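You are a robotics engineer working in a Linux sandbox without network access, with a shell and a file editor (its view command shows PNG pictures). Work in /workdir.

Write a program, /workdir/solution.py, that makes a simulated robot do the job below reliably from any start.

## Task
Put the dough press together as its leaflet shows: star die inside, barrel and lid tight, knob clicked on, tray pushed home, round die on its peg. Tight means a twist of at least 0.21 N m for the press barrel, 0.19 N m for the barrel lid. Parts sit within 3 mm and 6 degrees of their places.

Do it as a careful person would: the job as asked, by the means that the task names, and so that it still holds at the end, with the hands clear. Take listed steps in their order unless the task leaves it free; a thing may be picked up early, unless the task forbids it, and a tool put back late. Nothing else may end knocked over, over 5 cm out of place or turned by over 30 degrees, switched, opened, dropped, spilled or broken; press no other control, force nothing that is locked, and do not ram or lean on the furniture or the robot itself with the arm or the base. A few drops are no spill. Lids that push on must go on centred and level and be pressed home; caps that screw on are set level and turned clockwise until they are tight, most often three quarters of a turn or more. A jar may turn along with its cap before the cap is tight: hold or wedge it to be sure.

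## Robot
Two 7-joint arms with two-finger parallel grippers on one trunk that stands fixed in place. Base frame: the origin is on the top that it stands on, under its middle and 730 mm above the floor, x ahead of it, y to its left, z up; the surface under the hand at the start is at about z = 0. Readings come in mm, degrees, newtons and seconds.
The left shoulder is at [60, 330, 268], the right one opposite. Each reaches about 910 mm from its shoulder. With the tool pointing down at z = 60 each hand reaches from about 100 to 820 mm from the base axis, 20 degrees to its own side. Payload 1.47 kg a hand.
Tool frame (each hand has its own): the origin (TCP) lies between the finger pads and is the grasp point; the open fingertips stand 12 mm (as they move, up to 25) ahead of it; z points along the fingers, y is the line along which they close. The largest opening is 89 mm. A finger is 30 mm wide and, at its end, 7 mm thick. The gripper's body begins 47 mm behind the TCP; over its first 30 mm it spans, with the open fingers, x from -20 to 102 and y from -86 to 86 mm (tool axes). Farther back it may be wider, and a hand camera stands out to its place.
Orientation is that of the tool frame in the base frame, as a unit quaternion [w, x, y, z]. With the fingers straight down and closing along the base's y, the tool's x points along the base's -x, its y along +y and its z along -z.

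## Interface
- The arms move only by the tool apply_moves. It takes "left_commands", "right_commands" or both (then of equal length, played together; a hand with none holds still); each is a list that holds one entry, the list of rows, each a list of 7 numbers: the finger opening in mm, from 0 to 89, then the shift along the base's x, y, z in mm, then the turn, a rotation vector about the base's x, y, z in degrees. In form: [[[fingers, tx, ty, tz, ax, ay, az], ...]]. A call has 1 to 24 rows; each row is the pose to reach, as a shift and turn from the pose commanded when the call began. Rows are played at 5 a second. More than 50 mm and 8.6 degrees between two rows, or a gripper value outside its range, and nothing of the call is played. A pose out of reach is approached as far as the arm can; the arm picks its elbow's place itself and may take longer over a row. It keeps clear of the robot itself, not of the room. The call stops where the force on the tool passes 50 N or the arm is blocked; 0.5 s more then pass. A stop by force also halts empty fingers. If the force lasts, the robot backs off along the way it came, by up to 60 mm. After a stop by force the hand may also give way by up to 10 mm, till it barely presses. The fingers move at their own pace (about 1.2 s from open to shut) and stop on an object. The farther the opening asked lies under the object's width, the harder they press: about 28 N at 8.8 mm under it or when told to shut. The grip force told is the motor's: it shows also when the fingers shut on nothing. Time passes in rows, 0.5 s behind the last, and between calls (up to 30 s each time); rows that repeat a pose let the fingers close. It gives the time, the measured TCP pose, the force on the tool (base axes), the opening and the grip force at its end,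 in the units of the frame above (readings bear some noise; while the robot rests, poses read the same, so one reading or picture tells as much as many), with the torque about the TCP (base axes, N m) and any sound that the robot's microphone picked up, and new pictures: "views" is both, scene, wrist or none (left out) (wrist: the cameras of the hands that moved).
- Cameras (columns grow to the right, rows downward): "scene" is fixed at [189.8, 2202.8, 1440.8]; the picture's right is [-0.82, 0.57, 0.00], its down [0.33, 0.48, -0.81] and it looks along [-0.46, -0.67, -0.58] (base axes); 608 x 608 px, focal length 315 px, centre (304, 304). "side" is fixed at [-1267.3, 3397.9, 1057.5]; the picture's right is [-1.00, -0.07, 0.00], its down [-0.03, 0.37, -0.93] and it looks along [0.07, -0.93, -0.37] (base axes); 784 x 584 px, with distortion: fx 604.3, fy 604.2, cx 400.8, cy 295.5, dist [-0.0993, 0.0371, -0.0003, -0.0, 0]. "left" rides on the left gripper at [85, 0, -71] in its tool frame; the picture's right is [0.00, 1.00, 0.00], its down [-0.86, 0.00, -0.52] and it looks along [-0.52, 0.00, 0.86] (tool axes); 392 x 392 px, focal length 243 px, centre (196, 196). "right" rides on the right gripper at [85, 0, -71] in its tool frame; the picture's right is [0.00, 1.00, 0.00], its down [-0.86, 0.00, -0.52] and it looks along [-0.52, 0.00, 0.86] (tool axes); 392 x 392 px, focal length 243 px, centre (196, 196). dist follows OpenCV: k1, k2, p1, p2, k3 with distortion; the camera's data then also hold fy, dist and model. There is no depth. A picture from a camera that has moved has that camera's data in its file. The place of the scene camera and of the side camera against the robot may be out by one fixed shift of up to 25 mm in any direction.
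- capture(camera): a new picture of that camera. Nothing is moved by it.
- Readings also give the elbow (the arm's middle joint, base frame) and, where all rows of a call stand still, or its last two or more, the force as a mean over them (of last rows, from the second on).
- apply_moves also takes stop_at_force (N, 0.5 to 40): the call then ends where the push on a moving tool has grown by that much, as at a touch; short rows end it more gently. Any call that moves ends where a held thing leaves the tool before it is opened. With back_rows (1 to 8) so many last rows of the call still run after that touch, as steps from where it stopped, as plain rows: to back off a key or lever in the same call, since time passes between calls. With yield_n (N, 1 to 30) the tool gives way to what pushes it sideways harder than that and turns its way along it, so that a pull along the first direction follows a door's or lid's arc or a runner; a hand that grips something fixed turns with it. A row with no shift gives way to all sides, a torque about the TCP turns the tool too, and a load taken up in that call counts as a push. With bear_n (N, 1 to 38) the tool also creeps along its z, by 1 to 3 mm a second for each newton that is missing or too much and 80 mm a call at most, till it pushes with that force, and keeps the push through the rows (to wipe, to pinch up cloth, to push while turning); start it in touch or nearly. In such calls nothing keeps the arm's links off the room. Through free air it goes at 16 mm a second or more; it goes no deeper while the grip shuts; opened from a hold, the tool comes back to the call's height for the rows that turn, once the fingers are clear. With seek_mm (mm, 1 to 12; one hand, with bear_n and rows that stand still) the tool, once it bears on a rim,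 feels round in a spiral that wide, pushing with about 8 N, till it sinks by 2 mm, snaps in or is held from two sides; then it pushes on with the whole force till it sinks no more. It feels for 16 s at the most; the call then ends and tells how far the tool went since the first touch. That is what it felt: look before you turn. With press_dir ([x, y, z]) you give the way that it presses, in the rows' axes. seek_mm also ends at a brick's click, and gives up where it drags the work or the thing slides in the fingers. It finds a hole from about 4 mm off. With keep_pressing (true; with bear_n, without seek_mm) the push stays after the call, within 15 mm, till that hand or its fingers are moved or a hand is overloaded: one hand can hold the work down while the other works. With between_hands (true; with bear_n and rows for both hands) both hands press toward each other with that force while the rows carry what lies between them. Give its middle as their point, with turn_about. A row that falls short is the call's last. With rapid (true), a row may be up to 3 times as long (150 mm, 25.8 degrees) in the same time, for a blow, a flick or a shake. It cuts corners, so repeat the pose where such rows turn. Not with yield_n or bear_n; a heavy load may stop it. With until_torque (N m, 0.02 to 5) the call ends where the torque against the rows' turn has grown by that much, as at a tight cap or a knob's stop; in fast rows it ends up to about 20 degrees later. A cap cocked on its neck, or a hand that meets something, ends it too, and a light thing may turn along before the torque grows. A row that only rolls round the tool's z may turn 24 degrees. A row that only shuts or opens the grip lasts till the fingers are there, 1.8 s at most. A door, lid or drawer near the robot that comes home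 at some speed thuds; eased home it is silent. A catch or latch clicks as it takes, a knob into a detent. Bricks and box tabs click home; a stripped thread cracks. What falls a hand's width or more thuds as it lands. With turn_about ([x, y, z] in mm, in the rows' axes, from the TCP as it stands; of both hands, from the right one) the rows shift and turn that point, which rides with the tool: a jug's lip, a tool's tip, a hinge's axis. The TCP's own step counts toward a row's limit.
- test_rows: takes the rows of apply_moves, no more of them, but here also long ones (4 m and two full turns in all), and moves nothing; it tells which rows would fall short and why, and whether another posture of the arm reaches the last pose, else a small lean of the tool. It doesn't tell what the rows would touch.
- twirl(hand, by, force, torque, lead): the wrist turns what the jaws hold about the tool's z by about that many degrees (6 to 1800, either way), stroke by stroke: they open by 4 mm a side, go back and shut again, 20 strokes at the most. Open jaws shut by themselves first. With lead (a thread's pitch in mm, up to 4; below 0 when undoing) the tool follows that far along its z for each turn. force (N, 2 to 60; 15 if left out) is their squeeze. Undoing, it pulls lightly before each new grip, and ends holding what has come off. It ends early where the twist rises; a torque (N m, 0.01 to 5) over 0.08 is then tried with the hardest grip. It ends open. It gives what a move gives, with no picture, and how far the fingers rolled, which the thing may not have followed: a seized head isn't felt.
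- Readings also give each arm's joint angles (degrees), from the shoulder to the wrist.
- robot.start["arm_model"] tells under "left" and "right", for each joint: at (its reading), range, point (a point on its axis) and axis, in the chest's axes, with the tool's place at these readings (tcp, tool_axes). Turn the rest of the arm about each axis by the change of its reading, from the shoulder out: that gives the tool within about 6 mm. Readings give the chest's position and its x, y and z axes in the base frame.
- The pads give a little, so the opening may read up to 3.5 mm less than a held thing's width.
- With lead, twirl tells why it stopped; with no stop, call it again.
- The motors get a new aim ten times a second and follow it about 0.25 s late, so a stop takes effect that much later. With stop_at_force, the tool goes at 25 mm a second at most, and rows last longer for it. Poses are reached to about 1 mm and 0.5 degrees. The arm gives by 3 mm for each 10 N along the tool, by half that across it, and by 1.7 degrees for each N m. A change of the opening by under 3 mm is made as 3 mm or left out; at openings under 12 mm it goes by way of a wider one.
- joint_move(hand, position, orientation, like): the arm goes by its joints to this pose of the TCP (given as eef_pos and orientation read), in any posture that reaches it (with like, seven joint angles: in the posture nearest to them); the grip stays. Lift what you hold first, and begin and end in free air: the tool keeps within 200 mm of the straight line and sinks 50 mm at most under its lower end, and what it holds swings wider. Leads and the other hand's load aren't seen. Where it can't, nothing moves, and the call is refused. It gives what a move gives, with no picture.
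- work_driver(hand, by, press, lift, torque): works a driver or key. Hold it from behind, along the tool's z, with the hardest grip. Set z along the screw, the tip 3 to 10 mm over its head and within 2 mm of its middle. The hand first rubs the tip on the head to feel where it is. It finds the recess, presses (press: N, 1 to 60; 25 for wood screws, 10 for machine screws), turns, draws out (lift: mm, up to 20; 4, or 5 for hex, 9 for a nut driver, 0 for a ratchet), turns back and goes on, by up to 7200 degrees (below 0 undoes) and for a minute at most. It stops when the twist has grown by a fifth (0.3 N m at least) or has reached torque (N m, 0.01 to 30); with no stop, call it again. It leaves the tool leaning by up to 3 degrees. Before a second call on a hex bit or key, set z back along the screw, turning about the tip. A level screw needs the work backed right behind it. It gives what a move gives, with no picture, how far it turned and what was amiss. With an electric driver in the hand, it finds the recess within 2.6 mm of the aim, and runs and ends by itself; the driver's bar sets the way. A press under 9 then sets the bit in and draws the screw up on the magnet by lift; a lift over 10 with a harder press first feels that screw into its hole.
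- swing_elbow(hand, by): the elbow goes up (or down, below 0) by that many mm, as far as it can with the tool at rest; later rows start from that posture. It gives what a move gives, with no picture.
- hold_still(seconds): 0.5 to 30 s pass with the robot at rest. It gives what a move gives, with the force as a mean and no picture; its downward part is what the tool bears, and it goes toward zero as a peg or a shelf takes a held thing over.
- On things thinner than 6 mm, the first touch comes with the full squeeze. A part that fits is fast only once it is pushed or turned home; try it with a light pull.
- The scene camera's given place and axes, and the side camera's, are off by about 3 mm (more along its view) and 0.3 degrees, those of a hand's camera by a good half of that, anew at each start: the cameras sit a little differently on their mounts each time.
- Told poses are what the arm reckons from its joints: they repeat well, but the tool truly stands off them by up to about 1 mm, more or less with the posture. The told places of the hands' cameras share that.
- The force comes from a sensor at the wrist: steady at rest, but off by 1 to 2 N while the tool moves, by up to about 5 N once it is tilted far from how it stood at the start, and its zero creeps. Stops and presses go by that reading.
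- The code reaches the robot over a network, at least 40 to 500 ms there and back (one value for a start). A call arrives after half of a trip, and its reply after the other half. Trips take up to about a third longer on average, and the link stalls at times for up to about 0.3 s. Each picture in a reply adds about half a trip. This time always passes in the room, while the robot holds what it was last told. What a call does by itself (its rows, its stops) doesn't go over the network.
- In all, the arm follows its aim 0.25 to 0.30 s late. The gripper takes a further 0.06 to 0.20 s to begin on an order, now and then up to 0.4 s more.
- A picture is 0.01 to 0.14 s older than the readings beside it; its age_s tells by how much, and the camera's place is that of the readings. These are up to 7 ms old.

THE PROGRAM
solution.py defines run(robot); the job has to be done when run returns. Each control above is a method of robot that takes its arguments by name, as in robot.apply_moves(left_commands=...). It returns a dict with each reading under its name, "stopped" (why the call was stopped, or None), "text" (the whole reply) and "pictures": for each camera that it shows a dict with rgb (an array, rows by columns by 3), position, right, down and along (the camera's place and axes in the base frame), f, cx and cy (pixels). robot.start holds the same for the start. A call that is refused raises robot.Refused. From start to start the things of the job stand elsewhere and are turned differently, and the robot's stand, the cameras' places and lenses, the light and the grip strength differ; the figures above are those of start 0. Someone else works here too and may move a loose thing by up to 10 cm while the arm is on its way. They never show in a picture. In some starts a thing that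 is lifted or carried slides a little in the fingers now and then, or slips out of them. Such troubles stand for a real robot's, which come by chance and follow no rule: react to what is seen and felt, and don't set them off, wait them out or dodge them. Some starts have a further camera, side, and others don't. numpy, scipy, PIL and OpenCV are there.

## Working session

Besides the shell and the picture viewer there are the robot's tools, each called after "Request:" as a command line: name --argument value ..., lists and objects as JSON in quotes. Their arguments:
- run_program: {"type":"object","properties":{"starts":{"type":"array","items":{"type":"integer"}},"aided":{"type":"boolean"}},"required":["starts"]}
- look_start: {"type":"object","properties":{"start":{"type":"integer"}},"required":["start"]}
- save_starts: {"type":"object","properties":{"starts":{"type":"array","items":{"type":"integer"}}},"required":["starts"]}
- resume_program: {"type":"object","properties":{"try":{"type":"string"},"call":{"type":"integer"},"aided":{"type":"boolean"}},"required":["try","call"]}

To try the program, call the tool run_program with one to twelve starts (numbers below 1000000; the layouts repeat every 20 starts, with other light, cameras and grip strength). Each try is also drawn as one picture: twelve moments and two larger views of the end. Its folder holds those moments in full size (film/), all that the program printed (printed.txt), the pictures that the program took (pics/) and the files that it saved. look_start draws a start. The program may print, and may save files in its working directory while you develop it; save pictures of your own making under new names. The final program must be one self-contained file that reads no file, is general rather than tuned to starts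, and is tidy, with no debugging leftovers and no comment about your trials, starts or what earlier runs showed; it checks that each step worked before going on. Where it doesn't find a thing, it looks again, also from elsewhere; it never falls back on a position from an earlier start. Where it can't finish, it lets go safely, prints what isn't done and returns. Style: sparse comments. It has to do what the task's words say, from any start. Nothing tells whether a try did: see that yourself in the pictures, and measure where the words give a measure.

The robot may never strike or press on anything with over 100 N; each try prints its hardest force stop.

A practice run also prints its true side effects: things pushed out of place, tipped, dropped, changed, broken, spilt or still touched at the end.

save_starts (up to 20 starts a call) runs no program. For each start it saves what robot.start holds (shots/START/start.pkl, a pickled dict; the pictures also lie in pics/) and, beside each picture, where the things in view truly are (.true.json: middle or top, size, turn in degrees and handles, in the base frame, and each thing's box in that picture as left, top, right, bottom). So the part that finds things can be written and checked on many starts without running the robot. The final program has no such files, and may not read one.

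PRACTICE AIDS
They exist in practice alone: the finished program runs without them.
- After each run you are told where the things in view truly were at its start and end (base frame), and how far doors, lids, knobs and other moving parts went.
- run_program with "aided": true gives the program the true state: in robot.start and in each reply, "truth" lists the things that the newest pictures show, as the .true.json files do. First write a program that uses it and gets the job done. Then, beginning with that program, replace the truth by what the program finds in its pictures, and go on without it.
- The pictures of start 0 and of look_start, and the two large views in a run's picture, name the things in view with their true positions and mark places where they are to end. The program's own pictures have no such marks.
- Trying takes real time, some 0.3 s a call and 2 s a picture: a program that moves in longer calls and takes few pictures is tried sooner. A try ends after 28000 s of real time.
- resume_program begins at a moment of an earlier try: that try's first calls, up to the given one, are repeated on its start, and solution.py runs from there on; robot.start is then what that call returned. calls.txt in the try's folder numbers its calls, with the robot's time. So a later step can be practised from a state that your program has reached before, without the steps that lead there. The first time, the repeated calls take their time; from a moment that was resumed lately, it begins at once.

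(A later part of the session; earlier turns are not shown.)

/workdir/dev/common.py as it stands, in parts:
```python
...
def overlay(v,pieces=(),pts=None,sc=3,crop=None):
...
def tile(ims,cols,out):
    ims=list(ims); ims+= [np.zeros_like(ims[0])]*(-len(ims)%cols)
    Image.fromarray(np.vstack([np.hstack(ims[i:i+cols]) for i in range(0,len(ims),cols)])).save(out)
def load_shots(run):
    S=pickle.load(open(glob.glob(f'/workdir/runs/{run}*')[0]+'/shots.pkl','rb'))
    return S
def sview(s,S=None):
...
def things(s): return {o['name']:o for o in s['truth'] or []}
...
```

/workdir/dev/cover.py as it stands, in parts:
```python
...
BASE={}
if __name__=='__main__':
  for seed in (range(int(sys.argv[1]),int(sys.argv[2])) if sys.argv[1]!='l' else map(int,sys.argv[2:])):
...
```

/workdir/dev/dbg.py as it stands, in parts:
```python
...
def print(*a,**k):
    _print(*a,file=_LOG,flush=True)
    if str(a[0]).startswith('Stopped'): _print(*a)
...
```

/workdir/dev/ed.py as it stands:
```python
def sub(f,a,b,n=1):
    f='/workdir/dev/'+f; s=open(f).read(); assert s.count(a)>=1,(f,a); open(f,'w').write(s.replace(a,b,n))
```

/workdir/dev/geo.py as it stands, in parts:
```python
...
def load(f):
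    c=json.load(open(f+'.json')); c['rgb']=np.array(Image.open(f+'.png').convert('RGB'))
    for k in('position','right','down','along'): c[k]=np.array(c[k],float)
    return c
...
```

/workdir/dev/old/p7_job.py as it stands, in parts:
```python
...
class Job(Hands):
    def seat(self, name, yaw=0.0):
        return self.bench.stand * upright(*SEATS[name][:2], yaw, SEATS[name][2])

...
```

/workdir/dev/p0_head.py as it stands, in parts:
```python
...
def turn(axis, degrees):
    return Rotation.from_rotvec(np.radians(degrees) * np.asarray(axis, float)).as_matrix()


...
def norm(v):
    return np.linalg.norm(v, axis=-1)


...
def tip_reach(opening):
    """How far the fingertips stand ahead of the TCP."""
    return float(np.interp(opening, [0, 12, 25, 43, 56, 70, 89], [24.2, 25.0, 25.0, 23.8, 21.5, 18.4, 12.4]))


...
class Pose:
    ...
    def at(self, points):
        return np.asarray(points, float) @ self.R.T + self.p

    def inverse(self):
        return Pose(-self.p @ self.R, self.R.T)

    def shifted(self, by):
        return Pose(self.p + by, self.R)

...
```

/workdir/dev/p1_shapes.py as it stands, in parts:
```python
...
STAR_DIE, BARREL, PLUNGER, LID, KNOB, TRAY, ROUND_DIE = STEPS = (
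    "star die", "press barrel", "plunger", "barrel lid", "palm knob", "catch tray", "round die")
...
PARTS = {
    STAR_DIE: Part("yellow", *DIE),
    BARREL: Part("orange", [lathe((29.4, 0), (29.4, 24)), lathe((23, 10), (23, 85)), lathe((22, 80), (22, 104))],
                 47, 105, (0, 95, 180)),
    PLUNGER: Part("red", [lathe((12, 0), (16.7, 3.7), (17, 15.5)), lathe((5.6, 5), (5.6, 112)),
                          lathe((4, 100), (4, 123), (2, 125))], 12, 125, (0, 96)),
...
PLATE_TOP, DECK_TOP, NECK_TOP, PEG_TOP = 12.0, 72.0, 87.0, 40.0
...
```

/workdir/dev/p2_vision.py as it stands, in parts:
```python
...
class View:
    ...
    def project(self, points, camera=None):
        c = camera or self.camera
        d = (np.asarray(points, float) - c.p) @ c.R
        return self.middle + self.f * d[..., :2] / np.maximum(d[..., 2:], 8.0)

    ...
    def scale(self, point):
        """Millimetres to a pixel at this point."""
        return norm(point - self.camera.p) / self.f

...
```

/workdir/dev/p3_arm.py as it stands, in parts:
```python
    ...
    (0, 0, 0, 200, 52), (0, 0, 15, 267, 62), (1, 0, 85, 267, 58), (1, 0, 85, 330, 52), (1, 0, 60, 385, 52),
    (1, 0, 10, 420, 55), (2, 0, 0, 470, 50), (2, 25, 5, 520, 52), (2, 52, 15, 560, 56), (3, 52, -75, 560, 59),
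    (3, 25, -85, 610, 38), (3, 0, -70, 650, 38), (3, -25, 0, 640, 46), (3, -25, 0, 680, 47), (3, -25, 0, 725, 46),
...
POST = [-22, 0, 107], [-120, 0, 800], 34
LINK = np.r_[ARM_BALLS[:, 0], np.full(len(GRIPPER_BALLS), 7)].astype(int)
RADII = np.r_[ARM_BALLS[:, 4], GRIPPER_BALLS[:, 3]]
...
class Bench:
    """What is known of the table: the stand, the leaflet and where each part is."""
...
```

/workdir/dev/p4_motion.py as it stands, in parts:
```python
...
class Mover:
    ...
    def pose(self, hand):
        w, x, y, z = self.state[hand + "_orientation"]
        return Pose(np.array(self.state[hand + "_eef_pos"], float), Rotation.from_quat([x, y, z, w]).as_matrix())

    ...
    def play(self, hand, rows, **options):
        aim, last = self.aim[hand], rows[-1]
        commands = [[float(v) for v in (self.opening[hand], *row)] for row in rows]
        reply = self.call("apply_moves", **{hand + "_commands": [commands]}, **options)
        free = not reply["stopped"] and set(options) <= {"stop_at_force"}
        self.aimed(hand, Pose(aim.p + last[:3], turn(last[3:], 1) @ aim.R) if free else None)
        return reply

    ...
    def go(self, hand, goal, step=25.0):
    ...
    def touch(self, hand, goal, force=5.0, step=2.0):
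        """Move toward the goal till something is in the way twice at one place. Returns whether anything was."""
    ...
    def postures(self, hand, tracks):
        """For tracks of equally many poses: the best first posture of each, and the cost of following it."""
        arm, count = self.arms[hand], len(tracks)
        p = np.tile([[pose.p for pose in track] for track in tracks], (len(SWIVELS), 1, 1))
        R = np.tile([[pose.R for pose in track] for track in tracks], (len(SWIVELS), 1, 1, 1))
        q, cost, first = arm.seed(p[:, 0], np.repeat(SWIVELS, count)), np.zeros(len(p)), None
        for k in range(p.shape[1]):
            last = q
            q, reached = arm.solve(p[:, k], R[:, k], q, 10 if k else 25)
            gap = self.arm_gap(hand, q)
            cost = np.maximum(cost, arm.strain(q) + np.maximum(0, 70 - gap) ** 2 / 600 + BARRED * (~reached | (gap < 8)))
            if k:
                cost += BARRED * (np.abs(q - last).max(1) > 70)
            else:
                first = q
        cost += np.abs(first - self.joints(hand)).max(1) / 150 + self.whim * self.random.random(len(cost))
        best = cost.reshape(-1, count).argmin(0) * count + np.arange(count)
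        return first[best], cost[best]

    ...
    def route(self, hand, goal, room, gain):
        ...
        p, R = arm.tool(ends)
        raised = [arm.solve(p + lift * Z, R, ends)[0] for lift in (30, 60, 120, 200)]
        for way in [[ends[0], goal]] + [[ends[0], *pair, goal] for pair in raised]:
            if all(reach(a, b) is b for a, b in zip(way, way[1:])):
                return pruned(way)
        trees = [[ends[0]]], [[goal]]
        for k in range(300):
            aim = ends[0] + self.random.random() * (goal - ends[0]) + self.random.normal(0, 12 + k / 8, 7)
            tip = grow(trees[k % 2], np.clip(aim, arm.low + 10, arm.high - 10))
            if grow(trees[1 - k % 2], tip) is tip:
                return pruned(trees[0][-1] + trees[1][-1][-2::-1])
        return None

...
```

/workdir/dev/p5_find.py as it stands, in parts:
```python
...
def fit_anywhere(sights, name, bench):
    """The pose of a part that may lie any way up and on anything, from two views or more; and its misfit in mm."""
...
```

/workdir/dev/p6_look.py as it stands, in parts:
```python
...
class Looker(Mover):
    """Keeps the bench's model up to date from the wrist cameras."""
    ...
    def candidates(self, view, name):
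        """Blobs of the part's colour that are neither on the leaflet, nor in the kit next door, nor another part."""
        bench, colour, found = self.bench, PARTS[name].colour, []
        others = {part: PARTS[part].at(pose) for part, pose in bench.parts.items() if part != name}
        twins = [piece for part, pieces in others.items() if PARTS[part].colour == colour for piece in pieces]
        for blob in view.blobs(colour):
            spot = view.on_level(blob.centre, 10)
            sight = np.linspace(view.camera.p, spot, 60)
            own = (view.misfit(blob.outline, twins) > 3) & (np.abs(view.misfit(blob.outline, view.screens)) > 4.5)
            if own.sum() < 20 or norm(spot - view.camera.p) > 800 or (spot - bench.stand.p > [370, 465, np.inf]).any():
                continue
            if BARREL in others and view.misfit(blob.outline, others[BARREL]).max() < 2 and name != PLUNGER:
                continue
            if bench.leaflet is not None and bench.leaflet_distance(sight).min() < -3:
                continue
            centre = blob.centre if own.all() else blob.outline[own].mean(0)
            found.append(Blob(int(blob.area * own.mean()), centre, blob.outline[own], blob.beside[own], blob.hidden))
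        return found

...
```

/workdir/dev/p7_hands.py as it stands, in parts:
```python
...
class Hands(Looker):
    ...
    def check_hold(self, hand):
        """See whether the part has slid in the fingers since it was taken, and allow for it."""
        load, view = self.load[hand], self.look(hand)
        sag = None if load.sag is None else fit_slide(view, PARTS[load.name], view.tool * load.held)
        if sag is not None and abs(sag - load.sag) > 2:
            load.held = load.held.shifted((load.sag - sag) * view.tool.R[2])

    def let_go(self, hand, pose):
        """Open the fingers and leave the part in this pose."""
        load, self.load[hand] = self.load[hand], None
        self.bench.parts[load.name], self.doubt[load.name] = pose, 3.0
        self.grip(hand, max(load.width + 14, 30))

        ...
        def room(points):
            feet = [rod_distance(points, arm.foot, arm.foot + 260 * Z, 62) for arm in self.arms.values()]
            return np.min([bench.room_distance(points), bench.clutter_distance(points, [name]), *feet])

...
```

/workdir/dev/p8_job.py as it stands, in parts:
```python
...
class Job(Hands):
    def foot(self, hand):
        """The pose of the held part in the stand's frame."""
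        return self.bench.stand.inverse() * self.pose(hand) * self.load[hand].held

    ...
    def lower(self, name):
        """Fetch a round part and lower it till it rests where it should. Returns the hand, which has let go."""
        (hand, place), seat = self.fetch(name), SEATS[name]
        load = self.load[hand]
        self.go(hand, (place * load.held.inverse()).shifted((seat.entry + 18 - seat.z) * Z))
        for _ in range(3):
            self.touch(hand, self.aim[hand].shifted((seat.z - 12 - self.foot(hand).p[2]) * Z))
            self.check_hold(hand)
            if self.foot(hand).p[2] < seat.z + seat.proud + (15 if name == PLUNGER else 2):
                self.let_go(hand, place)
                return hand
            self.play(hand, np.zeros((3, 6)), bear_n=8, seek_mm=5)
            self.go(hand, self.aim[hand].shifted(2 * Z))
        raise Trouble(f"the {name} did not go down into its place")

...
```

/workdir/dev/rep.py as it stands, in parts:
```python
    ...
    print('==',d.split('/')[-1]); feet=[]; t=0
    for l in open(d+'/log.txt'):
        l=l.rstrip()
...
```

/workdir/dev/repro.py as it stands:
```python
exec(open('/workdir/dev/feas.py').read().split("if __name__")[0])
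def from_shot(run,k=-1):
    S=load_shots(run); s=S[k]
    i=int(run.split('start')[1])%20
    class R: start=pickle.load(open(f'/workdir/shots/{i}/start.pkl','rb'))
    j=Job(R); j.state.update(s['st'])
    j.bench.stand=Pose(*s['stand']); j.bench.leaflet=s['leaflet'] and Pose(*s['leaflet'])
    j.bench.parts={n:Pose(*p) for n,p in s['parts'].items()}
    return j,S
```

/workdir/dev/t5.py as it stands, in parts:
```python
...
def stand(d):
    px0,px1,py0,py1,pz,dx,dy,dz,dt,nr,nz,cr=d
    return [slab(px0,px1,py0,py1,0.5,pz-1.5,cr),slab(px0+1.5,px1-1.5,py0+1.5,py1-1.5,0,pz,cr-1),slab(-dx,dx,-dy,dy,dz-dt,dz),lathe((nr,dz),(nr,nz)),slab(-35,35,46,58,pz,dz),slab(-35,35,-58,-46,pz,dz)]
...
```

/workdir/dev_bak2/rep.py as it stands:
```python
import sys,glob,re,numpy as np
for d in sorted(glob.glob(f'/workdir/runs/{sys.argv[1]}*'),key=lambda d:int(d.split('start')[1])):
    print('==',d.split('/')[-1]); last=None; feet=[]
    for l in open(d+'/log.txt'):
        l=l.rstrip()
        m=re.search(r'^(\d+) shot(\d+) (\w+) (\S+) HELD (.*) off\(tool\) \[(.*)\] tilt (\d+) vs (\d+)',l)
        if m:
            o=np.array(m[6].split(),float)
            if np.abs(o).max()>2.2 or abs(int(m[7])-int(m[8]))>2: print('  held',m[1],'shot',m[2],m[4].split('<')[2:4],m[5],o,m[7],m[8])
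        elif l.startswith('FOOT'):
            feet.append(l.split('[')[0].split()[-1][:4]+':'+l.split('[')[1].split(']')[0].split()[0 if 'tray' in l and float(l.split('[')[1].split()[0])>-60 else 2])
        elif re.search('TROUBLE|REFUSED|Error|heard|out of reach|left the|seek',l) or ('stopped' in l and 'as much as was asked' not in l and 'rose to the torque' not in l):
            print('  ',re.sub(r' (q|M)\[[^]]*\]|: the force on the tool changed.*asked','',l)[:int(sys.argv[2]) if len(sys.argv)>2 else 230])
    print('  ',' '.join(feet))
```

View /workdir/runs/020_start7/film.png

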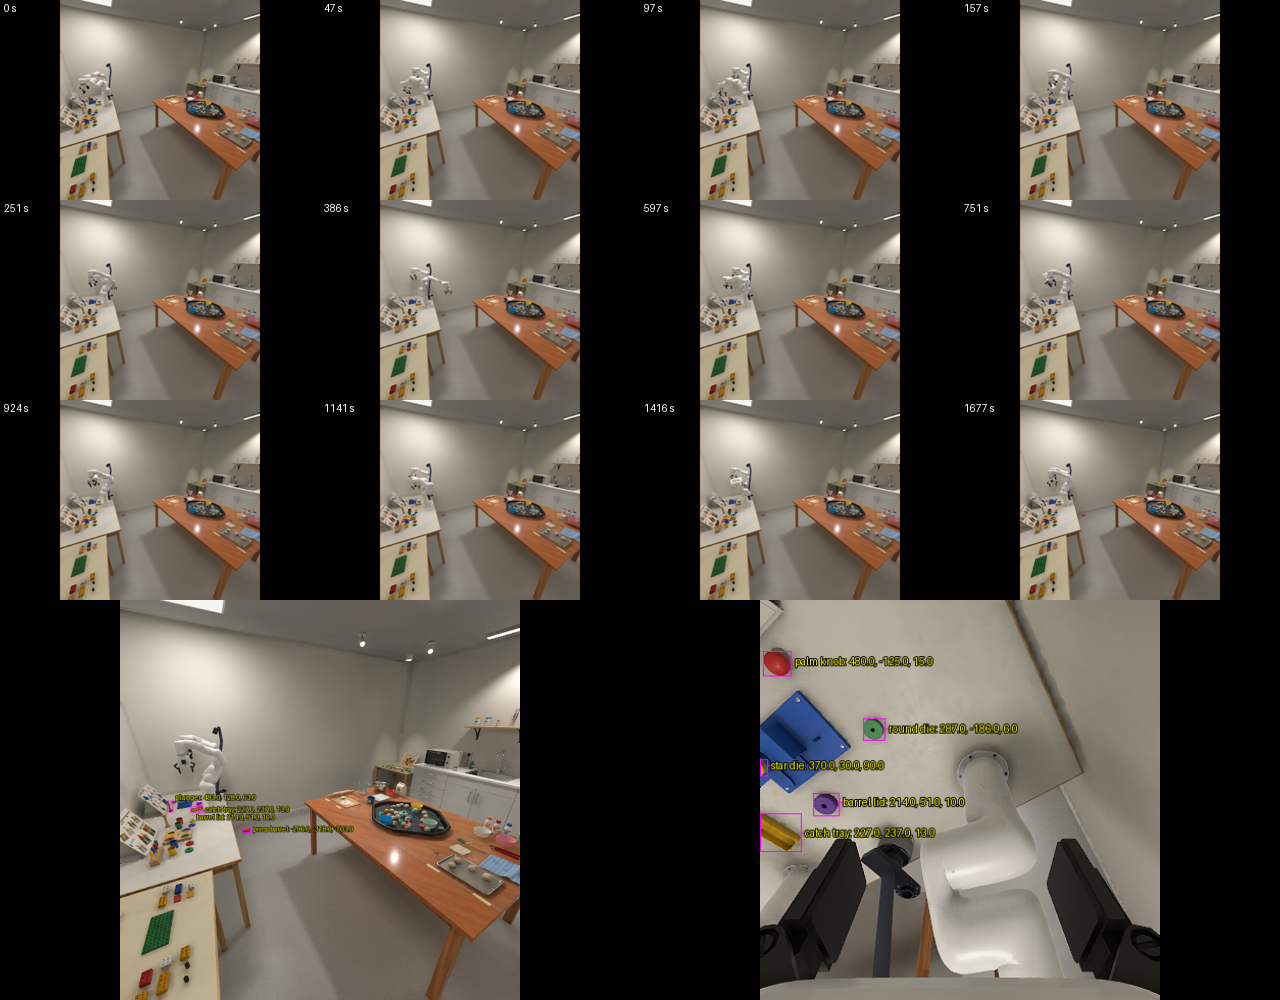

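```bash
cd /workdir/dev; export OMP_NUM_THREADS=1; python3 - <<'E'
from ed import sub
sub('p3_arm.py','(2, 52, 15, 560, 56), (3, 52, -75, 560, 59)','(2, 52, 15, 560, 72), (3, 52, -75, 560, 75)')
sub('p3_arm.py','''LINK = np.r_''','''# The joint angles within which the arms are kept
COMFORT = np.array([[-80, -62, -85, 15, -115, -25, -170], [125, 85, 85, 178, 115, 155, 170]], float)
LINK = np.r_''')
sub('p3_arm.py','''100 * (room.min(1) < 7) \\
''','''100 * ((room < 7) | (q != np.clip(q, *COMFORT))).any(1) \\
''')
sub('p4_motion.py','np.clip(aim, arm.low + 10, arm.high - 10)','np.clip(np.clip(aim, *COMFORT), arm.low + 10, arm.high - 10)')
sub('p4_motion.py','self.whim * self.random','min(self.whim, 8) * self.random')
sub('p6_look.py','''            if own.sum() < 20 or norm(spot - view.camera.p) > 800 or (spot - bench.stand.p > [370, 465, np.inf]).any():
''','''            on_table = -90 < spot[0] < bench.stand.p[0] + 385 and -600 < spot[1] - bench.stand.p[1] < 465
            if own.sum() < 20 or norm(spot - view.camera.p) > 800 or not on_table:
''')
sub('p8_job.py','''        self.go(hand, (place * load.held.inverse()).shifted((seat.entry + 18 - seat.z) * Z))
        for _ in range(3):
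            self.touch(hand, self.aim[hand].shifted((seat.z - 12 - self.foot(hand).p[2]) * Z))
            self.check_hold(hand)
            if self.foot(hand).p[2] < seat.z + seat.proud + (15 if name == PLUNGER else 2):
                self.let_go(hand, place)
                return hand
            self.play(hand, np.zeros((3, 6)), bear_n=8, seek_mm=5)
            self.go(hand, self.aim[hand].shifted(2 * Z))
''','''        for feeling_round in (False, True) * 2:
            if feeling_round:
                self.play(hand, np.zeros((3, 6)), bear_n=8, seek_mm=5)
                self.go(hand, self.aim[hand].shifted(2 * Z))
            else:
                self.go(hand, (place * load.held.inverse()).shifted((seat.entry + 18 - seat.z) * Z))
            self.touch(hand, self.aim[hand].shifted((seat.z - 12 - self.foot(hand).p[2]) * Z))
            self.check_hold(hand)
            tips_on_neck = name == STAR_DIE and self.pose(hand).p[2] - tip_reach(load.width) < NECK_TOP + 1
            if self.foot(hand).p[2] < seat.z + seat.proud + (15 if name == PLUNGER else 2) or tips_on_neck:
                self.let_go(hand, place)
                return hand
''')
E
python3 - <<'E'
import pickle
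s=pickle.load(open('/workdir/shots/0/start.pkl','rb')); print(s['arm_model']['right']['range'])
E
cat > exam.py <<'E'
exec(open('/workdir/dev/repro.py').read())
import re
def cases(pat):
    for d in sorted(glob.glob(f'/workdir/runs/{pat}*')):
        run=d.split('/')[-1]; ks=[]; S=None
        for l in open(d+'/log.txt'):
            m=re.match(r'\d+ shot(\d+) \w+ (\S+)',l)
            if m: ks=(ks+[int(m[1])]) if m[2].startswith('look_at<examine') else []
            m=re.match(r'EXAMINE (.*?) (\[|None)',l)
            if m and len(ks)>=2:
                S=S or load_shots(run); n=m[1]; o=next((things(S[k]).get(n) for k in ks if n in things(S[k])),None)
                if o: yield run,n,[S[k] for k in ks],o
                ks=[]
def prep(run,n,shots,o):
    s=shots[-1]; j=Looker.__new__(Looker); b=j.bench=Bench()
    b.stand=Pose(*s['stand']); b.leaflet=s['leaflet'] and Pose(*s['leaflet']); b.parts={m:Pose(*p) for m,p in s['parts'].items() if m!=n}; b.fitted=set(STEPS[:STEPS.index(n)])
    sights=[]
    for s in shots:
        v=sview(s); c=v.project(np.array(o['centre'],float))
        bl=[x for x in j.candidates(v,n) if x.hidden<0.45 and norm(x.centre-c)*v.scale(np.array(o['centre']))<45]
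        if bl: sights.append((v,max(bl,key=lambda x:x.area)))
    return b,sights
if __name__=='__main__':
  for pat in sys.argv[2:]:
    for run,n,shots,o in cases(pat):
        if sys.argv[1] not in n: continue
        b,sights=prep(run,n,shots,o)
        if len(sights)<2: continue
        p,e=fit_anywhere(sights,n,b); d=p.at(PARTS[n].middle)-o['centre']
        bad=np.abs(d).max()>3.5 or abs(p.tilt-o['tilt'])>(20 if n==KNOB else 5) and not('die' in n and abs(180-p.tilt-o['tilt'])<5) or e>3
        print('BAD' if bad else 'ok ',run,shots[0]['call'],n,len(sights),d.round(1),round(p.tilt),o['tilt'],o['centre'],f'e{e:.2f}',flush=True)
E
python3 exam.py lid 019_start3 020 | cut -c1-150; cat > t.py <<'E'
exec(open('/workdir/dev/exam.py').read().split("if __name__=='__main__':\n  for pat")[0])
ims=[]
for run,n,shots,o in cases('020_start14'):
    if n==LID and o['tilt']==180:
        b,sights=prep(run,n,shots,o); p,e=fit_anywhere(sights,n,b)
        T=Pose(np.array(o['centre'])+10*Z,turn(Y,180))
        for v,bl in sights: ims.append(overlay(v,PARTS[n].at(T),bl.outline,sc=4,crop=(bl.centre,330)))
tile(ims,3,'/workdir/v/a.png')
E
python3 t.py
```

```text
[[-175.0, 175.0], [-116.0, 118.0], [-175.0, 175.0], [-3.0, 181.0], [-175.0, 175.0], [-95.0, 178.0], [-175.0, 175.0]]
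BAD 019_start3 193 barrel lid 3 [ 0.4  0.4 10.5] 180 180 [463.0, -149.0, 10.0] e0.15
BAD 019_start3 207 barrel lid 3 [ 0.3  0.4 10.5] 180 180 [463.0, -149.0, 10.0] e0.13
BAD 019_start3 221 barrel lid 3 [-0.   0.1 10.5] 180 180 [463.0, -149.0, 10.0] e0.64
BAD 019_start3 237 barrel lid 3 [ 0.3  0.5 10.5] 180 180 [463.0, -149.0, 10.0] e0.18
BAD 019_start3 252 barrel lid 3 [ 0.2  0.2 10.5] 180 180 [463.0, -149.0, 10.0] e0.19
BAD 019_start3 269 barrel lid 3 [0.  0.1 7.2] 180 180 [463.0, -149.0, 10.0] e0.18
BAD 019_start3 285 barrel lid 3 [0.1 0.7 6.6] 180 180 [463.0, -149.0, 10.0] e0.17
BAD 019_start3 300 barrel lid 3 [ 0.1  0.2 10.5] 180 180 [463.0, -149.0, 10.0] e0.15
BAD 019_start3 319 barrel lid 3 [0.4 0.4 8. ] 180 180 [463.0, -149.0, 10.0] e0.18
BAD 019_start3 333 barrel lid 3 [0.2 0.3 8. ] 180 180 [463.0, -149.0, 10.0] e0.21
BAD 019_start3 348 barrel lid 3 [-0.2  0.5  7.6] 180 180 [463.0, -149.0, 10.0] e0.19
BAD 020_start14 341 barrel lid 3 [ 0.3 -0.6 10.5] 180 180 [362.0, 41.0, 10.0] e0.12
ok  020_start14 424 barrel lid 3 [ 0.9 -1.  -0. ] 0 0 [439.0, 241.0, 10.0] e0.33
ok  020_start3 462 barrel lid 3 [0.3 0.4 0. ] 0 0 [439.0, 104.0, 10.0] e0.31
```

View /workdir/v/a.png

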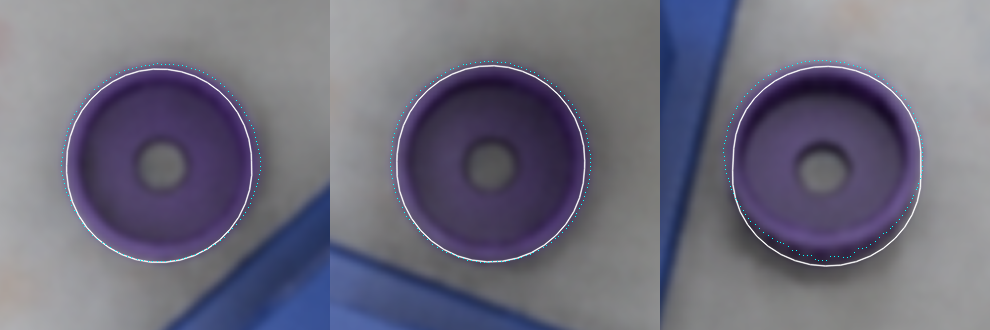

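```bash
cd /workdir && ls && ls dev && wc -l dev/p*.py && cat build.sh exp.sh r.sh
```

```text
__pycache__
build.sh
dev
dev_bak1
dev_bak2
exp.sh
lg.sh
pics
r.sh
runs
shots
solution.py
start0
v
common.py
cover.py
data.pkl
dbg.py
drops.pkl
e1.py
e2.py
e3.py
ed.py
exam.py
feas.py
geo.py
kin0.py
lib0.py
mkdata.py
mont.py
old
p0_head.py
p1_shapes.py
p2_vision.py
p3_arm.py
p4_motion.py
p5_find.py
p6_look.py
p7_hands.py
p8_job.py
refit.py
rep.py
repro.py
shots.py
t.py
t1.py
t10.py
t11.py
t12.py
t13.py
t2.py
t3.py
t4.py
t5.py
t6.py
t7.py
t8.py
t9.py
x1.py
x2.py
x3.py
x4.py
   90 dev/p0_head.py
  123 dev/p1_shapes.py
  128 dev/p2_vision.py
  183 dev/p3_arm.py
  319 dev/p4_motion.py
  188 dev/p5_find.py
  187 dev/p6_look.py
  325 dev/p7_hands.py
  282 dev/p8_job.py
 1825 total
#!/bin/bash
cd /workdir
if [ "$1" = final ]; then cat dev/p[0-9]_*.py > solution.py; else cat dev/p[0-9]_*.py dev/dbg.py > solution.py; fi
python3 -m py_compile solution.py && wc -l solution.py
#!/bin/bash
# exp.sh FILE : program + debug + an experiment that redefines _run
cd /workdir; cat dev/p[0-9]_*.py dev/dbg.py dev/$1 > solution.py; python3 -m py_compile solution.py && echo ok
#!/bin/bash
python3 dev/rep.py $1 ${2:-150} | grep -v "Awkward there was no way to take" | sed -E 's/ cpu[0-9.]+$//; s/TROUBLE Trouble //; s/F\[[^]]*\] //' | uniq -c | sed -E 's/^ +1 +/ /' | awk -v N=${3:-45} '/== /{n=0} {n++; if(n<N || /cpu.*calls/) print}'
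```

```bash
cd /workdir/dev && cat p0_head.py p1_shapes.py p2_vision.py
```

```text
"""Assemble the dough press in the leaflet's order, guided by the two wrist cameras and by touch."""
import itertools
from contextlib import suppress
from dataclasses import dataclass

import cv2
import numpy as np
from scipy.ndimage import map_coordinates
from scipy.optimize import least_squares
from scipy.spatial.transform import Rotation

X, Y, Z = np.eye(3)
HANDS = ("left", "right")
DOWN = np.diag([-1.0, 1.0, -1.0])
CAMERA_AT = np.array([85.0, 0.0, -71.0])
CAMERA_ALONG = np.array([-0.515, 0.0, 0.857])


class Trouble(Exception):
    """A step went wrong; it may be tried again."""


class Awkward(Trouble):
    """A part can't be taken as needed where it is."""


class Refusal(Trouble):
    """The robot would not take a call."""


class Blocked(Trouble):
    """An arm has no clear way."""


class Missing(Trouble):
    """A part is nowhere to be seen."""


def turn(axis, degrees):
    return Rotation.from_rotvec(np.radians(degrees) * np.asarray(axis, float)).as_matrix()


def rotvec(R):
    return np.degrees(Rotation.from_matrix(R).as_rotvec())


def norm(v):
    return np.linalg.norm(v, axis=-1)


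def heading(v):
    return float(np.degrees(np.arctan2(v[1], v[0])))


def wrap(angle, period=360.0):
    return (angle + period / 2) % period - period / 2


def tip_reach(opening):
    """How far the fingertips stand ahead of the TCP."""
    return float(np.interp(opening, [0, 12, 25, 43, 56, 70, 89], [24.2, 25.0, 25.0, 23.8, 21.5, 18.4, 12.4]))


@dataclass
class Pose:
    p: np.ndarray
    R: np.ndarray

    def __mul__(self, other):
        return Pose(self.at(other.p), self.R @ other.R)

    def at(self, points):
        return np.asarray(points, float) @ self.R.T + self.p

    def inverse(self):
        return Pose(-self.p @ self.R, self.R.T)

    def shifted(self, by):
        return Pose(self.p + by, self.R)

    def backed(self, by):
        return self.shifted(-by * self.R[:, 2])

    @property
    def tilt(self):
        return float(np.degrees(np.arccos(np.clip(self.R[2, 2], -1, 1))))


def upright(x=0.0, y=0.0, yaw=0.0, z=0.0):
    return Pose(np.array([x, y, z], float), turn(Z, yaw))


# Shapes, each a list of convex pieces in the part's own frame (origin under its foot, z up)

def lathe(*rings):
    a = np.linspace(0, 2 * np.pi, 40, endpoint=False)
    return np.vstack([np.c_[r * np.cos(a), r * np.sin(a), np.full(len(a), z)] for r, z in rings])


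def slab(x0, x1, y0, y1, z0, z1, corner=0.0):
    points = []
    for k, (x, y) in enumerate([(x1 - corner, y1 - corner), (x0 + corner, y1 - corner),
                                (x0 + corner, y0 + corner), (x1 - corner, y0 + corner)]):
        for a in np.radians(90 * k + np.linspace(0, 90, 4 if corner else 1)):
            points += [[x + corner * np.cos(a), y + corner * np.sin(a), z] for z in (z0, z1)]
    return np.array(points)


def spokes(*radii):
    return np.stack([lathe((r, 0))[::2] for r in np.linspace(*radii, 12)], 1)


@dataclass
class Part:
    """lies: the tilts at which it can rest; face: its flat top; cavity: lines across the rim of its open side."""
    colour: str
    pieces: list
    width: float
    height: float
    lies: tuple
    face: np.ndarray = None
    cavity: np.ndarray = None

    @property
    def middle(self):
        return self.height / 2 * Z

    @property
    def points(self):
        return np.vstack([(p + np.roll(p, len(p) * k // 8, 0))[::7] / 2 for p in self.pieces for k in (0, 1, 2, 4)])

    def at(self, pose):
        return [pose.at(piece) for piece in self.pieces]

    def lowest(self, pose):
        return np.vstack(self.at(pose))[:, 2].min()

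    def resting(self, R):
        """Its pose on the table, turned so, with its middle over the origin."""
        return Pose(-R @ self.middle * [1, 1, 0] - self.lowest(Pose(0 * Z, R)) * Z, R)


STAR_DIE, BARREL, PLUNGER, LID, KNOB, TRAY, ROUND_DIE = STEPS = (
    "star die", "press barrel", "plunger", "barrel lid", "palm knob", "catch tray", "round die")
DIE = [lathe((20.6, 0), (21.2, 11))], 43, 12, (0, 90), lathe((21.2, 11))
PARTS = {
    STAR_DIE: Part("yellow", *DIE),
    BARREL: Part("orange", [lathe((29.4, 0), (29.4, 24)), lathe((23, 10), (23, 85)), lathe((22, 80), (22, 104))],
                 47, 105, (0, 95, 180)),
    PLUNGER: Part("red", [lathe((12, 0), (16.7, 3.7), (17, 15.5)), lathe((5.6, 5), (5.6, 112)),
                          lathe((4, 100), (4, 123), (2, 125))], 12, 125, (0, 96)),
    LID: Part("purple", [lathe((26.2, 0), (27.8, 17), (27.4, 18.5))], 56, 20, (0, 90, 180), lathe((25, 18.5)),
              spokes(26, 16)),
    KNOB: Part("red", [lathe((12, 0), (18, 4), (19.7, 10), (20.2, 15), (19.5, 20), (16.5, 25), (10, 28.3), (3, 30))],
               41, 30, (0, 109, 170)),
    TRAY: Part("yellow", [np.vstack([slab(-57.3, 57.3, -27.8, 27.8, 24, 25, 7.5), slab(-55.2, 55.2, -27.6, 27.6, 0, 1, 7.5)])],
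               56, 26, (0, 90, 180), slab(-57.3, 57.3, -27.8, 27.8, 25, 25, 7.5),
               np.array([np.linspace([x, 26 * s, 26], [x, 10 * s, 26], 12) for x in range(-40, 41, 10) for s in (1, -1)])),
    ROUND_DIE: Part("green", *DIE),
}


def resting_poses(name):
    part = PARTS[name]
    turns = [turn(Y, tilt) for tilt in part.lies] + [turn(X, 90)] * (name == TRAY)
    return [part.resting(R) for R in turns]


def settled(name, pose):
    """The pose on the table that the part takes by turning as little as it can."""
    up = pose.R[2]
    ups = [turn(Z, heading(up)) @ turn(Y, tilt) @ Z for tilt in PARTS[name].lies]
    nearest = max([X, -X, Y, -Y, Z, -Z] if name == TRAY else ups, key=up.dot)
    axis = np.cross(nearest, up)
    return PARTS[name].resting(pose.R @ turn(axis / max(norm(axis), 1e-9), np.degrees(np.arcsin(norm(axis)))))


# The stand's frame: origin on the table under the neck, x toward the leaflet
PLATE_TOP, DECK_TOP, NECK_TOP, PEG_TOP = 12.0, 72.0, 87.0, 40.0
PEG = np.array([-30.0, -104.0, 0.0])
STAND = [slab(-83.7, 58.5, -142.7, 74.0, 0.5, 10.2, 4.5), slab(-82.2, 57.0, -141.2, 72.5, 0, 11.7, 3.5),
         slab(-35, 41, -62.2, 63.2, 64.5, 72.1), lathe((25.5, 72), (25.5, NECK_TOP)),
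         slab(-32, 38, 46, 58, 12, 72), slab(-32, 38, -58, -46, 12, 72)]
FITTINGS = [lathe((4, 0), (4, PEG_TOP)) + PEG, slab(-78, 41, 29, 38, 12, 20), slab(-78, 41, -38, -29, 12, 20)]
# Keep-out zone over the other kit on the bench
NEXT_KIT = [slab(-142, -40, 458, 1200, 0, 24), slab(-40, 60, 461, 1200, 0, 62), slab(60, 140, 475, 1200, 0, 138),
            slab(140, 400, 480, 1200, 0, 280)]


@dataclass
class Seat:
    """Where a part's foot ends up in the stand's frame.

    entry: the foot's height where the part first meets the press; proud: how far it stands out till it is turned
    or pressed; feeler: the opening with which the fingertips can feel its top."""
    x: float
    y: float
    z: float
    entry: float
    proud: float = 0.0
    feeler: float = 0.0

    def pose(self, yaw=0.0):
        return upright(self.x, self.y, yaw, self.z)


SEATS = {STAR_DIE: Seat(0, 0, 84, NECK_TOP), BARREL: Seat(0, 0, 75, 96, 5.5, 34), PLUNGER: Seat(0, 0, 96, 180),
         LID: Seat(0, 0, 166, 221, 5.5, 30), KNOB: Seat(0, 0, 209, 221, 1.5), TRAY: Seat(-22, 0, PLATE_TOP, 20),
         ROUND_DIE: Seat(*PEG[:2], PLATE_TOP, PEG_TOP, 0, 18)}

# The leaflet's frame: origin under the middle of its foot; it leans back by 30 degrees
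LEAN = np.tan(np.radians(30))
LEAFLET_PLAN = np.array([[LEAN * z, y, z] for y in (-152, -48) for z in (14, 75)])


# Vision

HUES = {"red": (2, 11), "orange": (22, 9), "yellow": (45, 11), "green": (133, 25),
        "blue": (222, 14), "purple": (265, 18)}


@dataclass
class Blob:
    """beside: which outline points have another colour next to them; hidden: the share of the outline out of view."""
    area: int
    centre: np.ndarray
    outline: np.ndarray
    beside: np.ndarray
    hidden: float


class View:
    """One wrist picture: its camera, its coloured blobs and their sub-pixel outlines. The screens may hide things."""

    def __init__(self, picture, tool, opening, fix=None, screens=()):
        axes = np.array([picture["right"], picture["down"], picture["along"]], float).T
        self.told = Pose(np.array(picture["position"], float), Rotation.from_matrix(axes).as_matrix())
        self.camera = self.told * fix if fix else self.told
        self.f, self.middle = float(picture["f"]), np.array([picture["cx"], picture["cy"]]) - 0.5
        self.tool = tool
        rgb = np.asarray(picture["rgb"], np.float32)[..., :3]
        top = rgb.max(2)
        grey = rgb[(top - rgb.min(2) < 0.3 * top) & (top > 50) & (top < 250)]
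        if len(grey) > 500:
            rgb = rgb / np.median(grey / grey.mean(1, keepdims=True), 0) * (160 / np.percentile(grey, 70))
        self.rgb = cv2.GaussianBlur(rgb.astype(np.float32), (0, 0), 0.7)
        self.hue, self.saturation, self.value = cv2.split(cv2.cvtColor(self.rgb, cv2.COLOR_RGB2HSV))
        self.coloured = (self.saturation > 0.3) & (self.saturation * self.value > 16)
        self.blind = self.finger_mask(opening)
        self.screens, self.screened = screens, self.paint(screens)
        self.cache = {}

    def project(self, points, camera=None):
        c = camera or self.camera
        d = (np.asarray(points, float) - c.p) @ c.R
        return self.middle + self.f * d[..., :2] / np.maximum(d[..., 2:], 8.0)

    def ray(self, pixel):
        way = self.camera.R @ np.r_[(pixel - self.middle) / self.f, 1]
        return way / norm(way)

    def on_level(self, pixel, z):
        way = self.ray(pixel)
        return self.camera.p + way * (z - self.camera.p[2]) / min(way[2], -0.02)

    def scale(self, point):
        """Millimetres to a pixel at this point."""
        return norm(point - self.camera.p) / self.f

    def sample(self, image, points):
        pixels = self.project(points)
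        return map_coordinates(image.astype(float), [pixels[..., 1], pixels[..., 0]], order=1, mode="nearest")

    def paint(self, pieces):
        mask = np.zeros(self.hue.shape, np.uint8)
        for piece in pieces:
            hull = cv2.convexHull(np.clip(self.project(piece), -4000, 4000).astype(np.float32))
            cv2.fillConvexPoly(mask, np.round(hull * 8).astype(np.int32), 1, shift=3)
        return mask > 0

    def finger_mask(self, opening):
        tip, g = tip_reach(opening), opening / 2
        pieces = [slab(-16, 16, g, g + 8, tip - 15, tip), slab(-16, 16, g, g + 15, tip - 52, tip - 13),
                  slab(-16, 16, g - 3, g + 25, tip - 75, tip - 45), slab(-9, 9, g, g + 48, tip - 90, tip - 55)]
        near = self.paint([self.tool.at(p * [1, s, 1]) for p in pieces for s in (1, -1)])
        near = cv2.dilate(near.astype(np.uint8), np.ones((17, 17), np.uint8)) > 0
        dark = (self.value < 62) & (self.saturation * self.value < 14)
        mask = (near & dark).astype(np.uint8)
        mask = cv2.dilate(cv2.morphologyEx(mask, cv2.MORPH_OPEN, np.ones((3, 3), np.uint8)), np.ones((9, 9), np.uint8))
        mask[:3], mask[-14:], mask[:, :3], mask[:, -3:] = 1, 1, 1, 1
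        return mask > 0

    def mask(self, colour):
        hue, spread = HUES[colour]
        return self.coloured & (np.abs(wrap(self.hue - hue)) < spread)

    def blobs(self, colour):
        if colour not in self.cache:
            mask = cv2.morphologyEx(self.mask(colour).astype(np.uint8), cv2.MORPH_OPEN, np.ones((3, 3), np.uint8))
            contours, _ = cv2.findContours(mask, cv2.RETR_EXTERNAL, cv2.CHAIN_APPROX_NONE)
            self.cache[colour] = [self.blob(c[:, 0]) for c in contours
                                  if cv2.contourArea(c) >= 30 and not self.is_shade(c, colour)]
        return self.cache[colour]

    def is_shade(self, contour, colour):
        """Whether this is only a darker or lighter patch on something of the next colour."""
        ring = cv2.drawContours(np.zeros(self.hue.shape, np.uint8), [contour], 0, 1, 7)
        ring = (cv2.drawContours(ring, [contour], 0, 0, -1) > 0) & ~self.blind & ~self.mask(colour)
        akin = ring & (self.saturation > 0.6) & (np.abs(wrap(self.hue - HUES[colour][0])) < 25)
        return akin.sum() > 0.4 * ring.sum()

    def blob(self, contour):
        points = contour.astype(float)
        moments = cv2.moments(contour)
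        centre = np.array([moments["m10"], moments["m01"]]) / moments["m00"]
        along = np.roll(points, -3, 0) - np.roll(points, 3, 0)
        out = np.c_[-along[:, 1], along[:, 0]] / np.maximum(norm(along), 1e-6)[:, None]
        steps = np.arange(-4.0, 3.6, 0.5)
        line = points[:, None] + steps[:, None] * out[:, None]
        rgb = np.stack([map_coordinates(self.rgb[..., k], [line[..., 1], line[..., 0]], order=1, mode="nearest")
                        for k in range(3)], -1)
        chroma = rgb - rgb.mean(-1, keepdims=True)
        inner, outer = chroma[:, :4].mean(1), chroma[:, -2:].mean(1)
        contrast = norm(inner - outer)
        level = np.einsum("nsk,nk->ns", chroma - outer[:, None], inner - outer) / np.maximum(contrast, 1)[:, None] ** 2
        edge = steps[3] + 0.5 * (np.clip((level[:, 3:] - 0.2) / 0.6, 0, 1).sum(1) - 0.5)
        seen = ~self.blind[contour[:, 1], contour[:, 0]]
        good = seen & (contrast > 8)
        return Blob(int(moments["m00"]), centre, (points + edge[:, None] * out)[good], norm(outer[good]) > 20,
                    1 - seen.mean())

    def misfit(self, pixels, pieces, camera=None):
        """Signed distance, in pixels, from the silhouette of these pieces."""
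        best = np.full(len(pixels), np.inf)
        for piece in pieces:
            flat = self.project(piece, camera)
            hull = flat[cv2.convexHull(flat.astype(np.float32), returnPoints=False)[:, 0]]
            edges = np.roll(hull, -1, 0) - hull
            normals = np.c_[edges[:, 1], -edges[:, 0]] / np.maximum(norm(edges), 1e-9)[:, None]
            best = np.minimum(best, (pixels @ normals.T - (hull * normals).sum(1)).max(1))
        return best
```

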